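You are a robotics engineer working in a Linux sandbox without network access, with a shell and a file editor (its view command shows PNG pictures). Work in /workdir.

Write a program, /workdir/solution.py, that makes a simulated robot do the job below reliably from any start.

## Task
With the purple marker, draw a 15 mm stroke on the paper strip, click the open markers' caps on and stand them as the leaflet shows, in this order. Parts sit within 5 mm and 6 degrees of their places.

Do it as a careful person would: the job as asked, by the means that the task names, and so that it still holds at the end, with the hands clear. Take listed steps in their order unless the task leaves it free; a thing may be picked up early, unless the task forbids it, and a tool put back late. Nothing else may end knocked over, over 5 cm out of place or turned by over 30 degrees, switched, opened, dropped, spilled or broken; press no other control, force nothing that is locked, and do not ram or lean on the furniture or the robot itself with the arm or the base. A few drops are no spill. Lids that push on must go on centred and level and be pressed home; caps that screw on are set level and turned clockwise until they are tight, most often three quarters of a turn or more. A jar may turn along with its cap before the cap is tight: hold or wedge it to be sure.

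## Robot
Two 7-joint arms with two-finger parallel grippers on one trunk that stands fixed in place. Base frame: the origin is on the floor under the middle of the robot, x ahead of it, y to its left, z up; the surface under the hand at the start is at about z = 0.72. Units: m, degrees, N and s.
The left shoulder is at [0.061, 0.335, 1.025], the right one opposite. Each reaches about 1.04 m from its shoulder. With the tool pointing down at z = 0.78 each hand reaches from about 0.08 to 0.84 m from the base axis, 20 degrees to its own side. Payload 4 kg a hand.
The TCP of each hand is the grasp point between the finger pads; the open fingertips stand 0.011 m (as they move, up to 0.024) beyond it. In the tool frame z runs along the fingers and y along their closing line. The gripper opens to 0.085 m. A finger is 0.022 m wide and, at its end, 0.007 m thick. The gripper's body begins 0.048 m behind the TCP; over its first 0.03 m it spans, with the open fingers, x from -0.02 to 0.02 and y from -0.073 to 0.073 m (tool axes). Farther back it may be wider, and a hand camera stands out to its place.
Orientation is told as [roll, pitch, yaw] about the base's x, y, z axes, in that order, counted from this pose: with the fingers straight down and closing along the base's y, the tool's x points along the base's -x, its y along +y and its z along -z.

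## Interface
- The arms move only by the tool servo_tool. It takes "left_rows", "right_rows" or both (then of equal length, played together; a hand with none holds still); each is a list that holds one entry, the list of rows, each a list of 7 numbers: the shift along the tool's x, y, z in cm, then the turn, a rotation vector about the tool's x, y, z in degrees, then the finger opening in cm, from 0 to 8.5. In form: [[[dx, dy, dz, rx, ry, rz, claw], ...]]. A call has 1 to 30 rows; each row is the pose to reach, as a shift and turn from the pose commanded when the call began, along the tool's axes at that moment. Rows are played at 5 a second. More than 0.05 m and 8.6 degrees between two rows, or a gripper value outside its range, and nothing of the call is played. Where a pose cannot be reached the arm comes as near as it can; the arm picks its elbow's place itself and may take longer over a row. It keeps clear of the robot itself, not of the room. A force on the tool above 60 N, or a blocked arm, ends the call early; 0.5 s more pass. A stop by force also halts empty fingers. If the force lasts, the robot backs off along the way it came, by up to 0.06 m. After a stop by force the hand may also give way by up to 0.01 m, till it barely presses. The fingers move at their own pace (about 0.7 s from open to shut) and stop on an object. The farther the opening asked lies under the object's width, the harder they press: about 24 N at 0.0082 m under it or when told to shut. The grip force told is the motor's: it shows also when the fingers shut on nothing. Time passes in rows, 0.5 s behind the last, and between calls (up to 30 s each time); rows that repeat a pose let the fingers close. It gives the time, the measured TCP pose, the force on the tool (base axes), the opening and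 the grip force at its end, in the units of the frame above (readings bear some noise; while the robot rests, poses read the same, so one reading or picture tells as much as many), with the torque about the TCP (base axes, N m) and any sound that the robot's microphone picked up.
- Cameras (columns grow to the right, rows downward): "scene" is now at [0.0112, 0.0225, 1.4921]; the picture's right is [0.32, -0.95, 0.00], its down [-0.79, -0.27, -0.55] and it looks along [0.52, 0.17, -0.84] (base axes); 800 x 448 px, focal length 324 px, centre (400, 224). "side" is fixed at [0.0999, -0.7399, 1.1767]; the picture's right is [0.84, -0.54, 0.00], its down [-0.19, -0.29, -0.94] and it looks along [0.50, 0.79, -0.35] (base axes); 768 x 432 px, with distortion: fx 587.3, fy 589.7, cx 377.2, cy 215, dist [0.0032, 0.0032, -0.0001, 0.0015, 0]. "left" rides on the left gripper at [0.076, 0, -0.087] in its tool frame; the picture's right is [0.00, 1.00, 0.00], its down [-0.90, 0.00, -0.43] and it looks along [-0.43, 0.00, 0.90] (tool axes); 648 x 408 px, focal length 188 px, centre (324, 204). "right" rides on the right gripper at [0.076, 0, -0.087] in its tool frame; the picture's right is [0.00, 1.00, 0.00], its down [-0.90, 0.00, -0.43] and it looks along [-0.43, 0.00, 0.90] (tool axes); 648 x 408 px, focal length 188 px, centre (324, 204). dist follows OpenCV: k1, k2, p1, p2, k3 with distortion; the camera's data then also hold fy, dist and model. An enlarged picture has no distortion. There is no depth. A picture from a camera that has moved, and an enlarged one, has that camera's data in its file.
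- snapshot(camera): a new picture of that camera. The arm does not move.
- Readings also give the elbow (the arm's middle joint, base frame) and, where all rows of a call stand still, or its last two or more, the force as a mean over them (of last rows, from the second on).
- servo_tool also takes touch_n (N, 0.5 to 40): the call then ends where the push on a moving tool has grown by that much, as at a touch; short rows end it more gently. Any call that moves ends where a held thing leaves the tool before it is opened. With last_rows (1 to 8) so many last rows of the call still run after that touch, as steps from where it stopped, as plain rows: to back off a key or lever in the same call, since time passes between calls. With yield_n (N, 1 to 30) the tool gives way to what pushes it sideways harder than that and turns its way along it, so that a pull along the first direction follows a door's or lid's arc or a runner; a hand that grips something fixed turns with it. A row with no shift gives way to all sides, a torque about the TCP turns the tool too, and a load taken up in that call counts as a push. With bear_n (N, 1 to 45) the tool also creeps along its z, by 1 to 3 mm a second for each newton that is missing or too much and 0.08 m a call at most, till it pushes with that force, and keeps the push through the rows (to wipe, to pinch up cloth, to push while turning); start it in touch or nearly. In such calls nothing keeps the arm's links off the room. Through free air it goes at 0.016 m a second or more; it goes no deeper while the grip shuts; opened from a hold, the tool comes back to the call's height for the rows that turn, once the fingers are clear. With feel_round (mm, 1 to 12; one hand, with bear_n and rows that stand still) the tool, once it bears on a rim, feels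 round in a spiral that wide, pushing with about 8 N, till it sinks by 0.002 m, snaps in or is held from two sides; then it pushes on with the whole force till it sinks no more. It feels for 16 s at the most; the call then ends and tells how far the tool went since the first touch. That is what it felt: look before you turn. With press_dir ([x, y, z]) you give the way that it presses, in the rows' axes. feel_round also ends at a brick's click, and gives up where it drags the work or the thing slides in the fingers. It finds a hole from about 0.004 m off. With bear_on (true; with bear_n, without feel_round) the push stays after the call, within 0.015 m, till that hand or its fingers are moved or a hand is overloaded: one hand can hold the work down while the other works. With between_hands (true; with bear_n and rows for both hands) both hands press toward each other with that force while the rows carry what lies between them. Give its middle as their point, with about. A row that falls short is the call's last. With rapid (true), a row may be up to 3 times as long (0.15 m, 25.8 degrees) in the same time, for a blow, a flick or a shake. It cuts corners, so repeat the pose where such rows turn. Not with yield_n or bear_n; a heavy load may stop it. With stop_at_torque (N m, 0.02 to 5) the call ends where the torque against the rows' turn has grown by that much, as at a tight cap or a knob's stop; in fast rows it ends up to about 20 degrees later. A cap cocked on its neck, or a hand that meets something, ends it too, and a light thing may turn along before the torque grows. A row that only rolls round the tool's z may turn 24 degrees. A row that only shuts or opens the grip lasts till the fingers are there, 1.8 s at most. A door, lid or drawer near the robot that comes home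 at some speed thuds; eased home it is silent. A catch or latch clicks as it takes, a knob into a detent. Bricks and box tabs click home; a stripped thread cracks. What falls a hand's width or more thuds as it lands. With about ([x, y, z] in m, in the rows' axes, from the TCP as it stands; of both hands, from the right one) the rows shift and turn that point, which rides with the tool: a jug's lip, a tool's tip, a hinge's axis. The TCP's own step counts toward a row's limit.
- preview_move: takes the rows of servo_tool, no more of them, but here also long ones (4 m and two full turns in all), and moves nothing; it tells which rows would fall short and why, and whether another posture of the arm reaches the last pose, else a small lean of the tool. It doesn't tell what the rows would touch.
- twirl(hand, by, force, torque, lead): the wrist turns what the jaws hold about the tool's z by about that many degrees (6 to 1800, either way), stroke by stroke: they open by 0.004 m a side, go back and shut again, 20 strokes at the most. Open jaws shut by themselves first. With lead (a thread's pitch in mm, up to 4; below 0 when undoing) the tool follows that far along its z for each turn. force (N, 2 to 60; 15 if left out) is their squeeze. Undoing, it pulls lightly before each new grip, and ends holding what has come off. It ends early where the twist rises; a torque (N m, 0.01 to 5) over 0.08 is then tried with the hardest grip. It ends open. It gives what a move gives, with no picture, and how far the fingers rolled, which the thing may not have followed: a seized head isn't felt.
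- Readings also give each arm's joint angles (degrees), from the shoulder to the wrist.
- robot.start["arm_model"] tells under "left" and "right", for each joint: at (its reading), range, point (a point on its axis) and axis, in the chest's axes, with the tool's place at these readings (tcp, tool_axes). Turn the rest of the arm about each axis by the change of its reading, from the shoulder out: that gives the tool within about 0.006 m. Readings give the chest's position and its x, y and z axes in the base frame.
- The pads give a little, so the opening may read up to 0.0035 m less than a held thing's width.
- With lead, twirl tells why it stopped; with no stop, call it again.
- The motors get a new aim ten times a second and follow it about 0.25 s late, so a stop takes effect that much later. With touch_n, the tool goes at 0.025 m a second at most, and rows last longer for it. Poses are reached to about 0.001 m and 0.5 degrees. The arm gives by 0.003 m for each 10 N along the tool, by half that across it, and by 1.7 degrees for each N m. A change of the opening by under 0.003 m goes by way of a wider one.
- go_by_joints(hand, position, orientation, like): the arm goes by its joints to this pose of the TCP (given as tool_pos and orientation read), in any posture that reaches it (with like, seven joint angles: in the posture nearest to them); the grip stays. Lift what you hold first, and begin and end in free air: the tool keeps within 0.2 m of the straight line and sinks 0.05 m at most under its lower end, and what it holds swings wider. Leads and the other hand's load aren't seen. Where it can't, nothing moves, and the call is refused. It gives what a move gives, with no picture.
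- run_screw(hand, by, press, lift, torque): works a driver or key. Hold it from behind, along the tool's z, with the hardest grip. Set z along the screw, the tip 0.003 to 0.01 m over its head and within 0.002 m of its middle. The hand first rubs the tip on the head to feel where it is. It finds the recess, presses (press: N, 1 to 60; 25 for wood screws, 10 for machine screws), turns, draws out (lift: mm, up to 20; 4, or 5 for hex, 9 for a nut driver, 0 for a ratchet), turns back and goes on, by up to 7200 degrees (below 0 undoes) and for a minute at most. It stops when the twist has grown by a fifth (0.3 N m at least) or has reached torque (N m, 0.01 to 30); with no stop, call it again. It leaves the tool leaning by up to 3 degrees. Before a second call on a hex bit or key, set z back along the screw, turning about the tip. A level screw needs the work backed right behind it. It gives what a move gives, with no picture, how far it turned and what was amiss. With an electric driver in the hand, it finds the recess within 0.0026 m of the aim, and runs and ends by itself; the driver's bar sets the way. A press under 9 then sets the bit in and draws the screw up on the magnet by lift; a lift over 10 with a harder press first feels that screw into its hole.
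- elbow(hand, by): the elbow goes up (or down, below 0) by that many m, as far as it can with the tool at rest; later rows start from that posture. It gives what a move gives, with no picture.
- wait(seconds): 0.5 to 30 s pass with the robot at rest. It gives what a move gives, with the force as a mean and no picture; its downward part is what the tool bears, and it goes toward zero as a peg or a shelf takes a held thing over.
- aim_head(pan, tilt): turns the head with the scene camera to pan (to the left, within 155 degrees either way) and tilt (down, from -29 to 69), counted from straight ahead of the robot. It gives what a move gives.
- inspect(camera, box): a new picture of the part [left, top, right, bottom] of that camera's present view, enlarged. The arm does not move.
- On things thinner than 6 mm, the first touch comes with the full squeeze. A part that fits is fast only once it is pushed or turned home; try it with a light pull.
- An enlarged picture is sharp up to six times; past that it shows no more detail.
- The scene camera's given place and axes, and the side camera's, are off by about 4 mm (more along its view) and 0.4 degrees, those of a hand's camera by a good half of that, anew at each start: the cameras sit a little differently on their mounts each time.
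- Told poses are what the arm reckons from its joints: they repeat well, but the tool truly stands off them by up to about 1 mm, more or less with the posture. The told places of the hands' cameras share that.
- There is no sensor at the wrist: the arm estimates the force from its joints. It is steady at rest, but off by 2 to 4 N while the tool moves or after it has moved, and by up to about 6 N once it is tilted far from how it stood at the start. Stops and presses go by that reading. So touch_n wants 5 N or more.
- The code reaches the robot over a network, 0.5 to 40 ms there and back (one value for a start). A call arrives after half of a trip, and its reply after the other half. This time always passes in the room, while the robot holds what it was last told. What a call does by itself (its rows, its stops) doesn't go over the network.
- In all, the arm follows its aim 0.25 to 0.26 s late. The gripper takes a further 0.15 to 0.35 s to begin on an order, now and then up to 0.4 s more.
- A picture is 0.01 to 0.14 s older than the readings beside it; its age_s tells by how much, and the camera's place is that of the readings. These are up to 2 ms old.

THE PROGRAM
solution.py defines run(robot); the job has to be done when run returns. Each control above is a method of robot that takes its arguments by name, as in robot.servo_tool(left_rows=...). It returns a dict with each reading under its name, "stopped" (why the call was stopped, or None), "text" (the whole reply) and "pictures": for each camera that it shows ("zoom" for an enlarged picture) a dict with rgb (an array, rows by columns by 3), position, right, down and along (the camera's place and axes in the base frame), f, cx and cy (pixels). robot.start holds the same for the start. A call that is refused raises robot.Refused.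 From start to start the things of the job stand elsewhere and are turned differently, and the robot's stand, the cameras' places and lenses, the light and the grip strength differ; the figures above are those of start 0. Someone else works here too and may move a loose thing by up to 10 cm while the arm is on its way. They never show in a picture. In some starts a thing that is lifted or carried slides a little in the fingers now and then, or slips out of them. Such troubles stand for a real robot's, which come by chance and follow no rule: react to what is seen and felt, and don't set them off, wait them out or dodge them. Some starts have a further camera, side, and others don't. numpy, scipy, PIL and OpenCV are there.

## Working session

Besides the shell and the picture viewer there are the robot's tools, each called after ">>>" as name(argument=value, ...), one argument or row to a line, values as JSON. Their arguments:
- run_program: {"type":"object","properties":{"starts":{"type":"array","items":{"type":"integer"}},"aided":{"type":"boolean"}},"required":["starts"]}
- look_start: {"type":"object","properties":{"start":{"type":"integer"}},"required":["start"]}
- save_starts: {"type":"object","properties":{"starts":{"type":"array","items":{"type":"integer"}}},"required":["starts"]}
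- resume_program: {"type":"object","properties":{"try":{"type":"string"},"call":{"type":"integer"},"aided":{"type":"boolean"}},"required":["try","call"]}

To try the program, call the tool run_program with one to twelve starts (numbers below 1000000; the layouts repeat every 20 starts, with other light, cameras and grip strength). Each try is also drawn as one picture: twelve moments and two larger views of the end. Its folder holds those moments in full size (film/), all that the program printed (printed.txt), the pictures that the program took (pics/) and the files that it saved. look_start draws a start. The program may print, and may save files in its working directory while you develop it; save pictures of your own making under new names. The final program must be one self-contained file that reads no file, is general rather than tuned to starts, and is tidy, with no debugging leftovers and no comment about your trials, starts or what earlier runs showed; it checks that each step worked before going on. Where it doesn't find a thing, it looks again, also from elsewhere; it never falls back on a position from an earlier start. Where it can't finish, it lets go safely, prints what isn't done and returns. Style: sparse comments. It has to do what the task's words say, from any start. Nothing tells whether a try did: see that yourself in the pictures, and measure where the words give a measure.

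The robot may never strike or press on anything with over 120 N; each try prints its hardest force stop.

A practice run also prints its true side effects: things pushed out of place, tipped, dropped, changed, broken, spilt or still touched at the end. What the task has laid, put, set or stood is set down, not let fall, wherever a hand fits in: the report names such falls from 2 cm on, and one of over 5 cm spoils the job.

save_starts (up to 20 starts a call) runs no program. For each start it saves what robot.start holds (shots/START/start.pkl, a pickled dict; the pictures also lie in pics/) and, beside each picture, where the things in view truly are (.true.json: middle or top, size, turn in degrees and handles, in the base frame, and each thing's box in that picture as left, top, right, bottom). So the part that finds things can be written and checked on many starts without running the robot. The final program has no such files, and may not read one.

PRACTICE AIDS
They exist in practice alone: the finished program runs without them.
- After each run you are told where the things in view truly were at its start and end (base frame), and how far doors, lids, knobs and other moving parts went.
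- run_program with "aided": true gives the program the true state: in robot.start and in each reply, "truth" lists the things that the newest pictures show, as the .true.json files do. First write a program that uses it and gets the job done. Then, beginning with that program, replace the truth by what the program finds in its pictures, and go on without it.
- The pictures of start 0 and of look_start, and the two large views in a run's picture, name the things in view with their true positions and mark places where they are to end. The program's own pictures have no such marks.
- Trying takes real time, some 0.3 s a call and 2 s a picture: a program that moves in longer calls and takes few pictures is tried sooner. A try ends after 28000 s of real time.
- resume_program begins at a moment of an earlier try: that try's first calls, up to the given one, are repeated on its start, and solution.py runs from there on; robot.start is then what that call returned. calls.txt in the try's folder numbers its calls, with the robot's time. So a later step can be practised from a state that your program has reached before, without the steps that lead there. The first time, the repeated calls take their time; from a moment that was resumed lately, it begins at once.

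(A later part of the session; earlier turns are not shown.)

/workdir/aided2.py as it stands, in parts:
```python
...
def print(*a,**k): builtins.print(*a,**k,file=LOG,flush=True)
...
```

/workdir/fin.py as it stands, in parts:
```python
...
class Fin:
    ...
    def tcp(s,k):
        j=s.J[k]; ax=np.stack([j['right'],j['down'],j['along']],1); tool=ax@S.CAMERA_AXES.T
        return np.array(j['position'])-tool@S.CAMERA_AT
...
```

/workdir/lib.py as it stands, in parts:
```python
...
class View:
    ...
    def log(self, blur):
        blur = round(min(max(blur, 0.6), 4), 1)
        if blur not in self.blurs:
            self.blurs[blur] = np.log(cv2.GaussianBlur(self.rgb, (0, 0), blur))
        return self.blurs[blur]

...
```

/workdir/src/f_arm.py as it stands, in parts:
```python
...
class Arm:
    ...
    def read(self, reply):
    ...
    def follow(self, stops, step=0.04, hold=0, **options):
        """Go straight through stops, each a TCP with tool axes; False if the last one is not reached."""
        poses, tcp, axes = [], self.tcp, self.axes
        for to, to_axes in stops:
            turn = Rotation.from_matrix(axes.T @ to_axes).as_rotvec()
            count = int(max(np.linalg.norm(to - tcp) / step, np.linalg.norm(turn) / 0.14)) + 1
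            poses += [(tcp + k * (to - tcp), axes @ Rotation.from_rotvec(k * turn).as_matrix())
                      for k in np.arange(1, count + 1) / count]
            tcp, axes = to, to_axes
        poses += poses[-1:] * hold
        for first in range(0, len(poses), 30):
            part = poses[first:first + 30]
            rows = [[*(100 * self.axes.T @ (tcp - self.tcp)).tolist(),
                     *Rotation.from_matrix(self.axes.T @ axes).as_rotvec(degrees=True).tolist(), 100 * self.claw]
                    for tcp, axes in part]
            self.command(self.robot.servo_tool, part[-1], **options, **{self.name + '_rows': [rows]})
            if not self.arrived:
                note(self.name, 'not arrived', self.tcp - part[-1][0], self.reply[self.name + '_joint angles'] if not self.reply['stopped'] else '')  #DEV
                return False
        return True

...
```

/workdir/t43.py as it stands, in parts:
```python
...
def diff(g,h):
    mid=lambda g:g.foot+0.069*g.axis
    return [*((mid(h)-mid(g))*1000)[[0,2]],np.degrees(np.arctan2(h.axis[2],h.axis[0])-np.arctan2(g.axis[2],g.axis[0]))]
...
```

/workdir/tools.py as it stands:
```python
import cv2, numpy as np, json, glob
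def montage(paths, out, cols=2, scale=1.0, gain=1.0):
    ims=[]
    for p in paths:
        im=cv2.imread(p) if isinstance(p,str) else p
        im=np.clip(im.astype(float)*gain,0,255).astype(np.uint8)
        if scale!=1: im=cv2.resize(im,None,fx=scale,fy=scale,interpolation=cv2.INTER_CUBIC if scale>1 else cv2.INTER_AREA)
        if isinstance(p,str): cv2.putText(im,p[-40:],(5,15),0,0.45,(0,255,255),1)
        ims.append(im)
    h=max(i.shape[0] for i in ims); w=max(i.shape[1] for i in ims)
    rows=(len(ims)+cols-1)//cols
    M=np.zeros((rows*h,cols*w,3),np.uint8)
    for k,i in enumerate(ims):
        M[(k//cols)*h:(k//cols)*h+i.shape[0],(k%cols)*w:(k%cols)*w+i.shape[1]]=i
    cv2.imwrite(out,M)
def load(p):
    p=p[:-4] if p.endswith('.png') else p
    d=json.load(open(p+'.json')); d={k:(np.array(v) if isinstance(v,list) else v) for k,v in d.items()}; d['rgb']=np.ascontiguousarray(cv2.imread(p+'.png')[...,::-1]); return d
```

View /workdir/tmp/b.png

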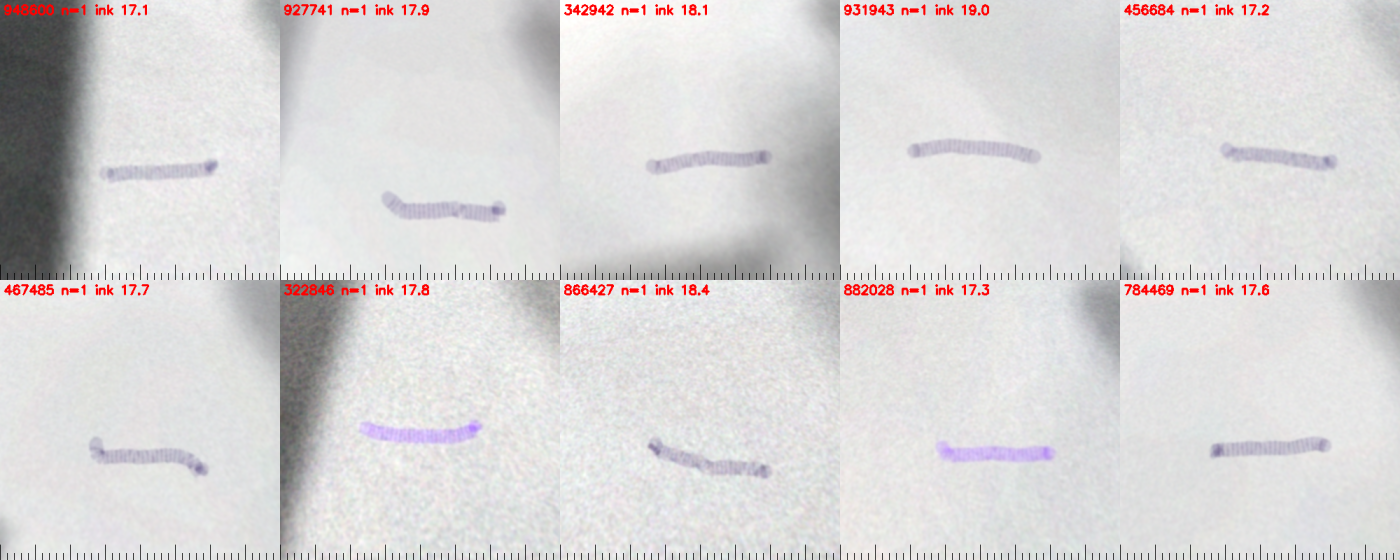

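View /workdir/tmp/a.png

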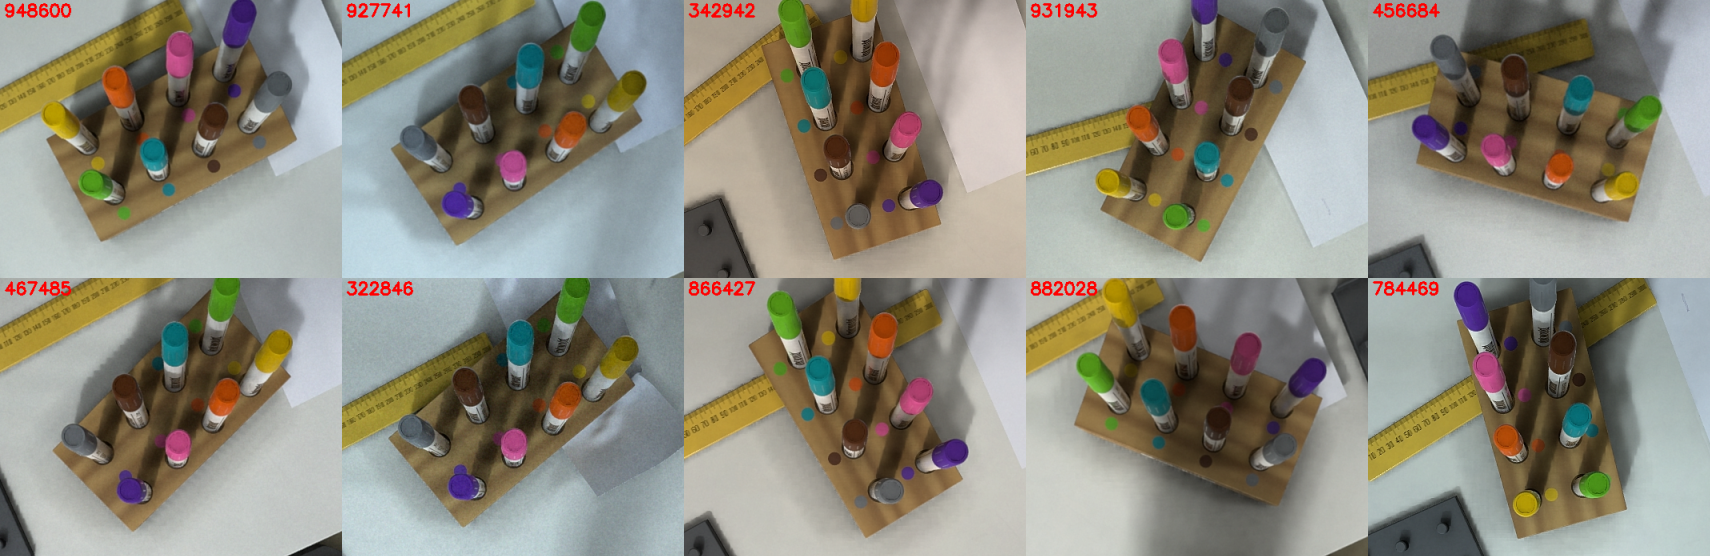

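```bash
cd /workdir && python3 fin.py 467485 70 84; awk '$1>=355 && $1<=410' runs/033_start467485/calls.txt | tr '\n' ';' | sed 's/servo_tool/sv/g; s/ s / /g'; echo; grep -h " laid " runs/03[01]_*/log.txt runs/029_*/log.txt | awk '{print}' | sed 's/[][]/ /g' | awk '{s[$2]+=$6; n[$2]++; if($6>m[$2]||n[$2]==1)m[$2]=$6} END{for(k in s) print k, n[k], s[k]/n[k], m[k]}'; grep -h " laid " runs/029_*/log.txt | head -12
```

```text
70 386_zoom.png [0.528 0.454 0.816] 840 {}
71 393_zoom.png [ 0.394 -0.2    1.02 ] 688 {}
72 398_zoom.png [ 0.498 -0.167  0.799] 427 {}
73 406_zoom.png [0.533 0.077 1.075] 935 {}
74 407_zoom.png [0.543 0.057 0.947] 230 {}
75 415_zoom.png [ 0.393 -0.183  1.021] 688 {}
76 433_zoom.png [ 0.393 -0.18   1.02 ] 688 {}
77 440_zoom.png [ 0.496 -0.166  0.804] 415 {}
78 445_zoom.png [ 0.393 -0.181  1.02 ] 688 {}
79 449_zoom.png [ 0.496 -0.135  0.801] 408 {}
80 457_zoom.png [0.544 0.071 1.084] 935 {}
81 458_zoom.png [0.544 0.056 0.946] 282 {}
82 462_zoom.png [0.546 0.073 1.079] 840 {}
83 473_zoom.png [0.463 0.221 1.02 ] 536 {}
355 709.0 sv;356 709.9 sv;357 712.4 sv;358 712.4 inspect;359 712.4 inspect;360 714.6 sv;361 717.1 sv;362 718.6 sv;363 719.6 sv;364 721.9 sv;365 722.8 sv;366 726.8 sv;367 726.8 inspect;368 730.5 sv;369 732.2 sv;370 734.6 sv;371 736.2 sv;372 737.2 wait;373 738.1 sv;374 739.1 sv;375 740.0 sv;376 741.0 wait;377 741.9 sv;378 744.2 sv;379 745.2 wait;380 746.2 sv;381 747.1 sv;382 748.0 sv;383 749.9 sv;384 749.9 inspect;385 753.9 sv;386 755.7 sv;387 758.0 sv;388 760.1 sv;389 761.6 sv;390 763.0 sv;391 763.0 inspect;392 765.7 sv;393 768.3 go_by_joints;394 770.4 sv;395 770.4 inspect;396 775.1 sv;397 776.2 sv;398 780.8 sv;399 780.8 inspect;400 781.9 sv;401 783.8 sv;402 785.3 sv;403 788.1 sv;404 791.4 sv;405 792.3 sv;406 794.8 sv;407 794.8 inspect;408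 794.9 inspect;409 796.4 sv;410 797.3 sv;
lime 29 2.5931 6.6
orange 10 -0.16 2.7
brown 10 0.39 3.
purple 25 1.984 16.3
grey 30 3.22333 6.7
yellow 24 1.55 14.9
pink 11 0.381818 3.5
teal 27 2.78148 6.4
085/p21 purple laid [ 0.  -0.4 -0.2] [-0.2, 0.5, 1.7]
132/p31 yellow laid [ 0.6 -0.4  5.3] [-0.4, -0.7, 0.5]
136/p32 yellow laid [-0.2  0.5 -0.1] [0.6, 0.6, 2.3]
178/p40 orange laid [ 1.2  0.4 -0.4] [-0.1, -0.1, 1.0]
220/p48 pink laid [-1.2  0.1  2.5] [0.8, 1.3, 2.2]
262/p56 lime laid [-0.1 -1.2  1.7] [1.5, 1.2, 2.6]
304/p64 teal laid [ 0.8  0.8 -0.1] [0.3, -0.1, 1.9]
351/p74 brown laid [ 0.5 -1.   0.6] [1.4, 1.9, 2.5]
398/p84 grey laid [-0.4  0.1  0.4] [1.0, -1.2, 1.9]
083/p21 purple laid [ 1.3  0.1 -0.6] [-3.6, -0.1, 0.7]
125/p29 yellow laid [ 0.2  1.8 -0.5] [-2.0, -0.2, -0.1]
167/p37 orange laid [1.9 0.9 1.4] [-2.0, 2.5, 0.7]
```

```bash
cd /workdir && python3 - <<'EOF'
import glob,re,collections,numpy as np
D=collections.defaultdict(list)
for f in glob.glob('runs/03[01]_*/log.txt')+glob.glob('runs/029_*/log.txt'):
    for m in re.finditer(r'(\w+) laid \[(.*?)\] \[(.*?)\]',open(f).read()):
        D[m[1]].append(float(m[2].split()[2]))
for k,v in D.items(): print(k,np.sort(v).round(1).tolist())
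EOF
python3 -c "
from fin import *
a=Fin('467485')
montage([a.P[k] for k in (72,74,75,77)],'tmp/a.png',2,1.0,1.2)
"
```

```text
purple [-1.9, -1.5, -1.3, -1.1, -1.1, -0.6, -0.6, -0.5, -0.5, -0.2, -0.1, 0.1, 0.2, 0.3, 0.6, 1.1, 1.4, 1.7, 2.7, 3.9, 4.6, 5.0, 5.6, 15.5, 16.3]
yellow [-1.8, -1.7, -1.3, -1.2, -1.1, -0.9, -0.8, -0.5, -0.4, -0.4, -0.1, 0.1, 0.2, 0.3, 0.5, 1.0, 1.6, 2.6, 2.9, 3.3, 3.8, 5.3, 10.9, 14.9]
orange [-3.0, -2.2, -1.5, -0.9, -0.4, -0.4, 0.6, 1.4, 2.1, 2.7]
pink [-2.0, -2.0, -1.4, -0.8, -0.4, -0.2, 0.9, 1.2, 2.5, 2.9, 3.5]
lime [-1.7, -1.2, -0.8, -0.2, -0.1, 0.7, 1.7, 1.9, 2.2, 3.0, 3.0, 3.0, 3.0, 3.1, 3.2, 3.2, 3.2, 3.3, 3.4, 3.4, 3.5, 3.5, 3.6, 3.8, 3.8, 3.9, 4.1, 5.1, 6.6]
teal [-2.5, -1.7, -1.4, -0.7, -0.6, -0.1, 0.1, 0.2, 2.2, 3.2, 3.4, 3.6, 3.6, 3.6, 3.6, 3.7, 3.9, 4.0, 4.4, 4.6, 4.6, 4.6, 4.8, 5.5, 5.8, 6.3, 6.4]
brown [-1.8, -1.3, -0.3, -0.2, 0.3, 0.5, 0.5, 0.6, 2.6, 3.0]
grey [-1.8, -0.3, 0.0, 0.3, 0.4, 1.2, 1.2, 1.8, 1.8, 3.3, 3.5, 3.6, 3.7, 3.8, 3.9, 3.9, 4.0, 4.0, 4.1, 4.1, 4.2, 4.3, 4.3, 4.3, 4.4, 4.4, 5.5, 5.5, 6.6, 6.7]
```

View /workdir/tmp/a.png

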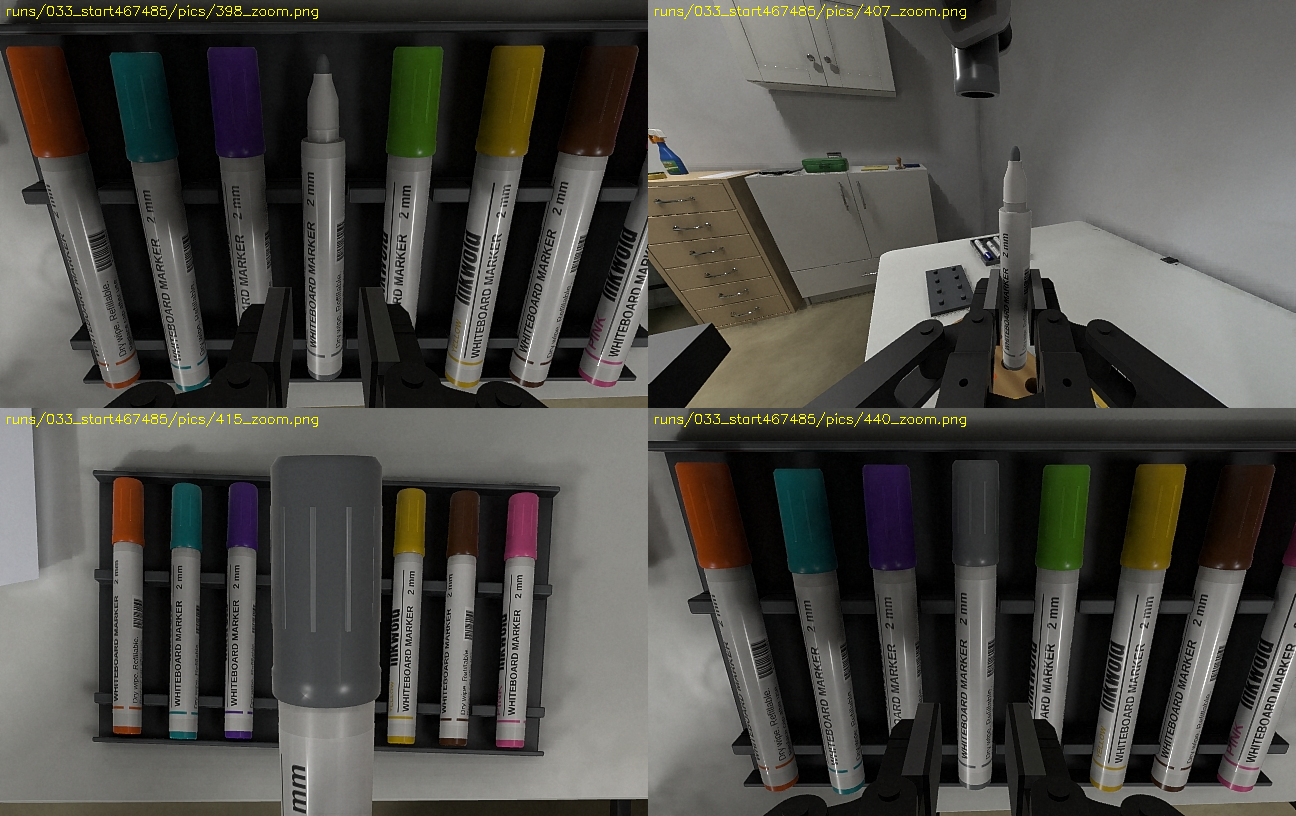

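```bash
cd /workdir && cat > t64.py <<'EOF'
import sys
from fin import *
for n in sys.argv[1:]:
    r=Fin(n); T=np.array([r.tcp(k) for k in range(len(r.P))]); F=np.array([j['f'] for j in r.J])
    tray=T[(abs(T[:,2]-0.801)<0.008)&(T[:,1]<0.05)&(F<450)]
    peg=T[(abs(T[:,2]-0.815)<0.005)&(T[:,1]>0.15)&(F>800)]
    # group tray visits by slot
    sl=tray[np.argsort(tray[:,1])]; groups=np.split(sl,np.where(np.diff(sl[:,1])>0.012)[0]+1)
    sp=max(np.ptp(g[:,:2],axis=0).max() for g in groups)
    d=np.sort(np.linalg.norm(peg[:,None,:2]-peg[None,:,:2],axis=-1),1)
    meets=(abs(T[:,2]-0.946)<0.006)&(F<300)
    print(n,'tray visits',len(tray),'slots',len(groups),'spread mm',round(sp*1000,1),'pegs',len(peg),'extent',np.round(np.ptp(peg[:,:2],axis=0)*1000),'offers',meets.sum(),'tcp z range mm',np.round(np.ptp(T[meets,2])*1000,1))
EOF
python3 t64.py 121010 236531 102092 309693 294514 686775 460536 281897 743438 452839 948600 927741 342942 931943 456684 467485 322846 866427 882028 784469
```

```text
121010 tray visits 24 slots 8 spread mm 5.9 pegs 8 extent [ 47. 126.] offers 17 tcp z range mm 5.5
236531 tray visits 23 slots 8 spread mm 5.4 pegs 9 extent [ 49. 128.] offers 20 tcp z range mm 1.9
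102092 tray visits 24 slots 8 spread mm 5.5 pegs 8 extent [ 47. 128.] offers 18 tcp z range mm 3.1
309693 tray visits 24 slots 8 spread mm 3.6 pegs 8 extent [ 46. 127.] offers 17 tcp z range mm 1.9
294514 tray visits 24 slots 8 spread mm 3.8 pegs 8 extent [ 46. 127.] offers 16 tcp z range mm 2.4
686775 tray visits 24 slots 8 spread mm 5.2 pegs 8 extent [ 54. 130.] offers 17 tcp z range mm 2.3
460536 tray visits 24 slots 8 spread mm 7.7 pegs 8 extent [ 48. 129.] offers 16 tcp z range mm 2.9
281897 tray visits 24 slots 8 spread mm 6.0 pegs 8 extent [ 47. 128.] offers 16 tcp z range mm 2.9
743438 tray visits 24 slots 8 spread mm 4.7 pegs 8 extent [ 48. 126.] offers 20 tcp z range mm 3.4
452839 tray visits 24 slots 8 spread mm 4.8 pegs 8 extent [ 47. 128.] offers 16 tcp z range mm 2.9
948600 tray visits 24 slots 8 spread mm 4.4 pegs 8 extent [ 51. 131.] offers 17 tcp z range mm 2.4
927741 tray visits 24 slots 8 spread mm 5.9 pegs 8 extent [ 55. 131.] offers 21 tcp z range mm 2.9
342942 tray visits 24 slots 8 spread mm 5.1 pegs 8 extent [ 51. 129.] offers 16 tcp z range mm 3.2
931943 tray visits 24 slots 8 spread mm 4.7 pegs 8 extent [ 46. 128.] offers 18 tcp z range mm 2.5
456684 tray visits 24 slots 8 spread mm 3.6 pegs 8 extent [ 51. 129.] offers 17 tcp z range mm 2.1
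467485 tray visits 24 slots 8 spread mm 5.0 pegs 8 extent [ 50. 128.] offers 16 tcp z range mm 2.3
322846 tray visits 24 slots 8 spread mm 3.5 pegs 8 extent [ 45. 126.] offers 16 tcp z range mm 3.2
866427 tray visits 24 slots 8 spread mm 3.6 pegs 8 extent [ 52. 129.] offers 16 tcp z range mm 2.2
882028 tray visits 24 slots 8 spread mm 4.0 pegs 8 extent [ 47. 127.] offers 19 tcp z range mm 3.3
784469 tray visits 24 slots 8 spread mm 4.0 pegs 8 extent [ 47. 126.] offers 17 tcp z range mm 1.8
```

View /workdir/runs/033_start322846/film.png

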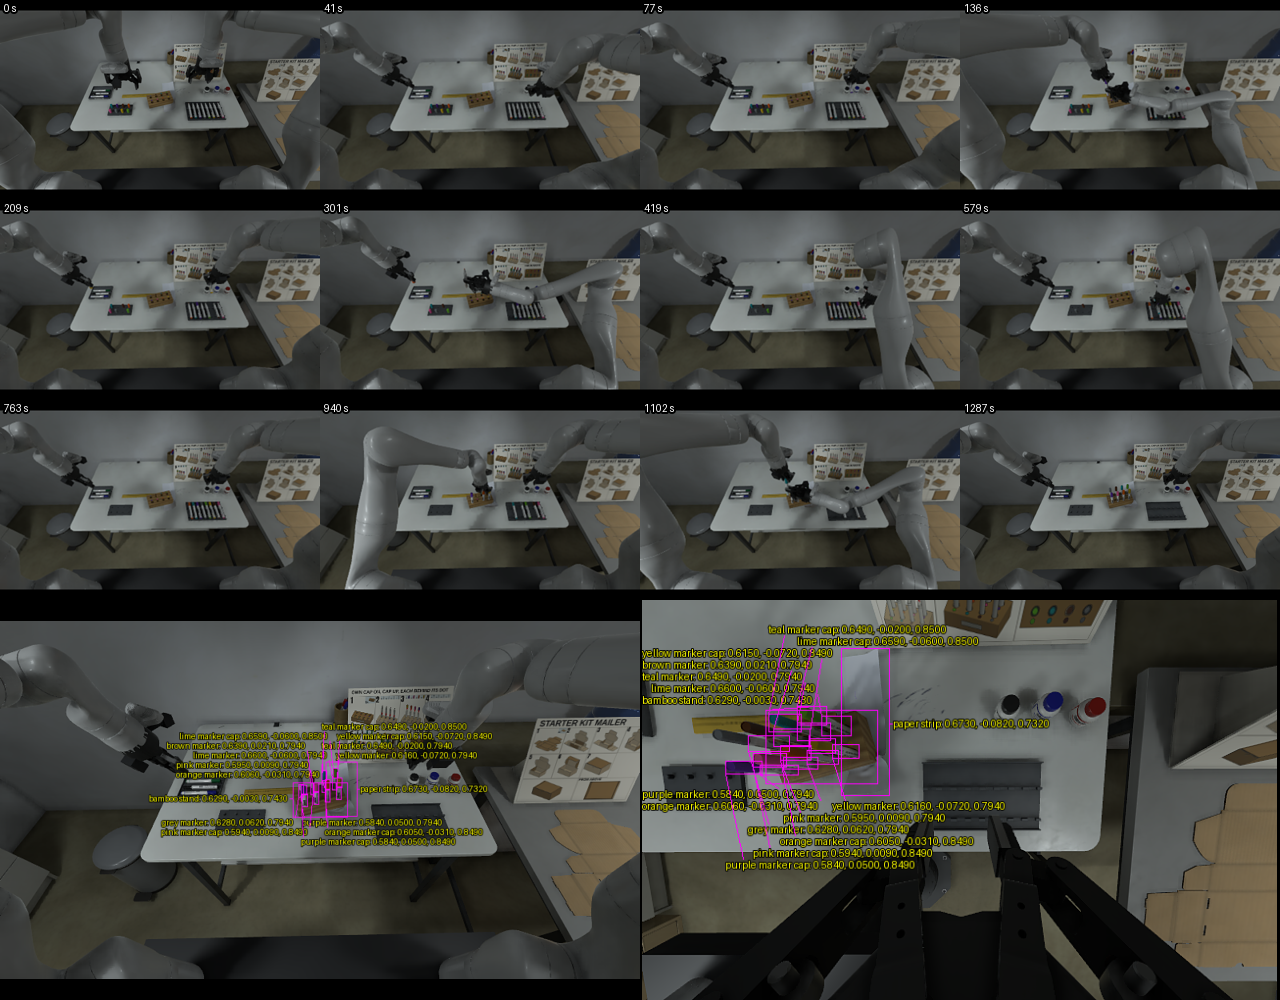

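```bash
cd /workdir && cat p1.txt; echo ------; cat mkf.py; echo ------; cat faults.py
```

```text
{2: ([('slip','left','takeL',1,0.03),('slip','left','takeL',3,0.08)],2),
 7: ([('slip','left','takeL',1,0.05),('dump','left','takeL',3,0.1,[0.5,0.3,0.775,-70,-60])],2),
 13: ([('slip','left','takeL',1,0.15),('slip','left','takeL',3,0.02)],2),
 16: ([('slip','left','takeL',2,0.045),('slip','left','withdrawR',1,0.3)],2)}
------
# python3 mkf.py plans.txt -> solution.py with fault injection (run aided); plans.txt = {layout: ([faults], count)}
import json,sys,glob
P=eval(open(sys.argv[1]).read()); out={}
for k,v in P.items():
    for f in sorted(glob.glob(f'shots/{k}/pics/*true.json')):
        t=[x for x in json.load(open(f))['things'] if 'stand' in x['name']]
        if t: out[tuple(t[0]['centre'][:2])]=v; print(k,t[0]['centre'],t[0]['yaw']); break
open('solution.py','w').write(''.join(open(f).read() for f in sorted(glob.glob('src/*.py')))+open('faults.py').read().replace('__PLANS__',repr(out)))
------


# ---- dev only: fault injection ----
# fault = (kind, arm, event, n-th, rows later); events: 'take' (that arm's n-th grip), 'withdraw' (n-th withdraw of the right)
PLANS = __PLANS__
STATE = {'armed': [], 'count': {}, 'plan': []}
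def event(key):
    n = STATE['count'][key] = STATE['count'].get(key, 0) + 1
    for f in STATE['plan']:
        if f[2] == key and f[3] == n: STATE['armed'].append(list(f)); note('ARMED', f)
_take, _withdraw, _follow, _seek = Arm.take, Arm.withdraw, Arm.follow, Job.seek
def take(self, thing): _take(self, thing); event('take' + self.name[0].upper())
def withdraw(self): _withdraw(self); event('withdraw' + self.name[0].upper())
def follow(self, stops, step=0.04, hold=0, **options):
    for f in STATE['armed']:
        if f[1] == self.name and self.grip is not None and not self.claw:
            tcp, axes = self.tcp, self.axes
            for k, (to, to_axes) in enumerate(stops):
                d = np.linalg.norm(to - tcp)
                if d > f[4]:
                    t = f[4] / d; STATE['armed'].remove(f)
                    mid = (tcp + t * (to - tcp), axes @ Rotation.from_rotvec(t * Rotation.from_matrix(axes.T @ to_axes).as_rotvec()).as_matrix())
                    if f[0] == 'slide':
                        self.grip = slid(self.grip, np.array(f[5])); note('FAULT slide', f)
                        return _follow(self, stops, step, hold, **options)
                    _follow(self, [*stops[:k], mid], step)
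                    if f[0] == 'dump':
                        x, y, z, yaw, dip = f[5]
                        self.travel(np.array([x, y, z]), facing(yaw, dip))
                    note('FAULT slip', f, self.tcp)
                    self.robot.servo_tool(**{self.name + '_rows': [[[0, 0, 0, 0, 0, 0, 3]] * 3]})
                    return _follow(self, [(self.tcp + 0.02 * UP, self.axes)], hold=2)
                f[4] -= d; tcp, axes = to, to_axes
    return _follow(self, stops, step, hold, **options)
def seek(self, arm, kind, finder, name):
    view, place = _seek(self, arm, kind, finder, name); event(kind)
    for f in STATE['armed']:
        if f[0] == 'move' and f[2] == kind:
            STATE['armed'].remove(f); note('FAULT move', f)
            place = place.copy(); place[:2] += f[4]; self.places[kind][:2] += f[4]
            if kind == 'marker': self.tray.slots = {n: p + [*f[4], 0, 0] for n, p in self.tray.slots.items()}
    return view, place
Arm.take, Arm.withdraw, Arm.follow, Job.seek = take, withdraw, follow, seek
_insert = Job.insert
def insert(self, name):
    if ('block', name) in [f[:2] for f in STATE['plan']]: raise Setback('blocked (injected)')
    _insert(self, name)
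Job.insert = insert
_line_up = Job.line_up
def line_up(self):
    if ('noclick', self.tray.open[0]) in [f[:2] for f in STATE['plan']]: raise Setback('no click (injected)')
    _line_up(self)
Job.line_up = line_up

def run(robot):
    t = [x for x in robot.start['truth'] if 'stand' in x['name']]
    key = np.array(t[0]['centre'][:2])
    robot = Counted(robot)
    STATE['plan'], count = PLANS[min(PLANS, key=lambda k: np.linalg.norm(np.array(k) - key))]
    note('PLAN', key.tolist(), STATE['plan'])
    job = Job(robot)
    job.drawn = count > 0
    names = list(PAINT)[:abs(count)]
    if all(job.persist(step) for step in (job.left.prepare, job.right.prepare, job.read_dots, job.draw)):
        for _ in range(2):
            for name in [n for n in job.tray.open if n in names]:
                job.attend(name, job.cap, job.lay_down)
        for _ in range(2):
            waiting = [name for name in names if name not in job.tray.open + job.stand.stood]
            for name in waiting:
                job.attend(name, job.stand_up)
            if waiting:
                job.persist(job.review)
    print(job.stand.stood, job.tray.open)
```

```bash
cd /workdir && cat > p1.txt <<'EOF'
{1: ([('move',None,'marker',1,[0.03,0.05]),('move',None,'marker',4,[-0.02,0.031]),('move',None,'cap',2,[0.042,0.0]),('move',None,'stand',2,[0.05,-0.06]),('move',None,'stand',5,[0.0,0.042])],3),
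 3: ([('slide','right','takeR',1,0.1,[0.006,0.001,0,6,0]),('slide','left','takeL',2,0.1,[0.004,0.001,0,7,0]),('slide','right','takeR',4,0.1,[-0.007,0,0,-6,0]),('slide','left','withdrawR',2,0.05,[0.005,0,0,4,0])],3),
 5: ([('slip','right','takeR',1,0.02),('slip','right','takeR',4,0.03)],2),
 9: ([('slip','left','takeL',1,0.2)],2),
 11: ([('slip','right','takeR',2,0.1)],2),
 14: ([('slip','left','withdrawR',1,0.15)],2),
 17: ([('block','yellow',None,0)],3),
 18: ([('noclick','yellow',None,0)],3)}
EOF
python3 mkf.py p1.txt
```

```text
1 [0.624, 0.001, 0.743] 99.0
3 [0.656, 0.123, 0.745] -52.0
5 [0.561, 0.176, 0.743] 109.0
9 [0.691, 0.163, 0.745] -9.0
11 [0.496, 0.181, 0.745] -19.0
14 [0.561, 0.212, 0.743] 76.0
17 [0.548, 0.074, 0.743] -126.0
18 [0.607, 0.128, 0.743] 111.0
```

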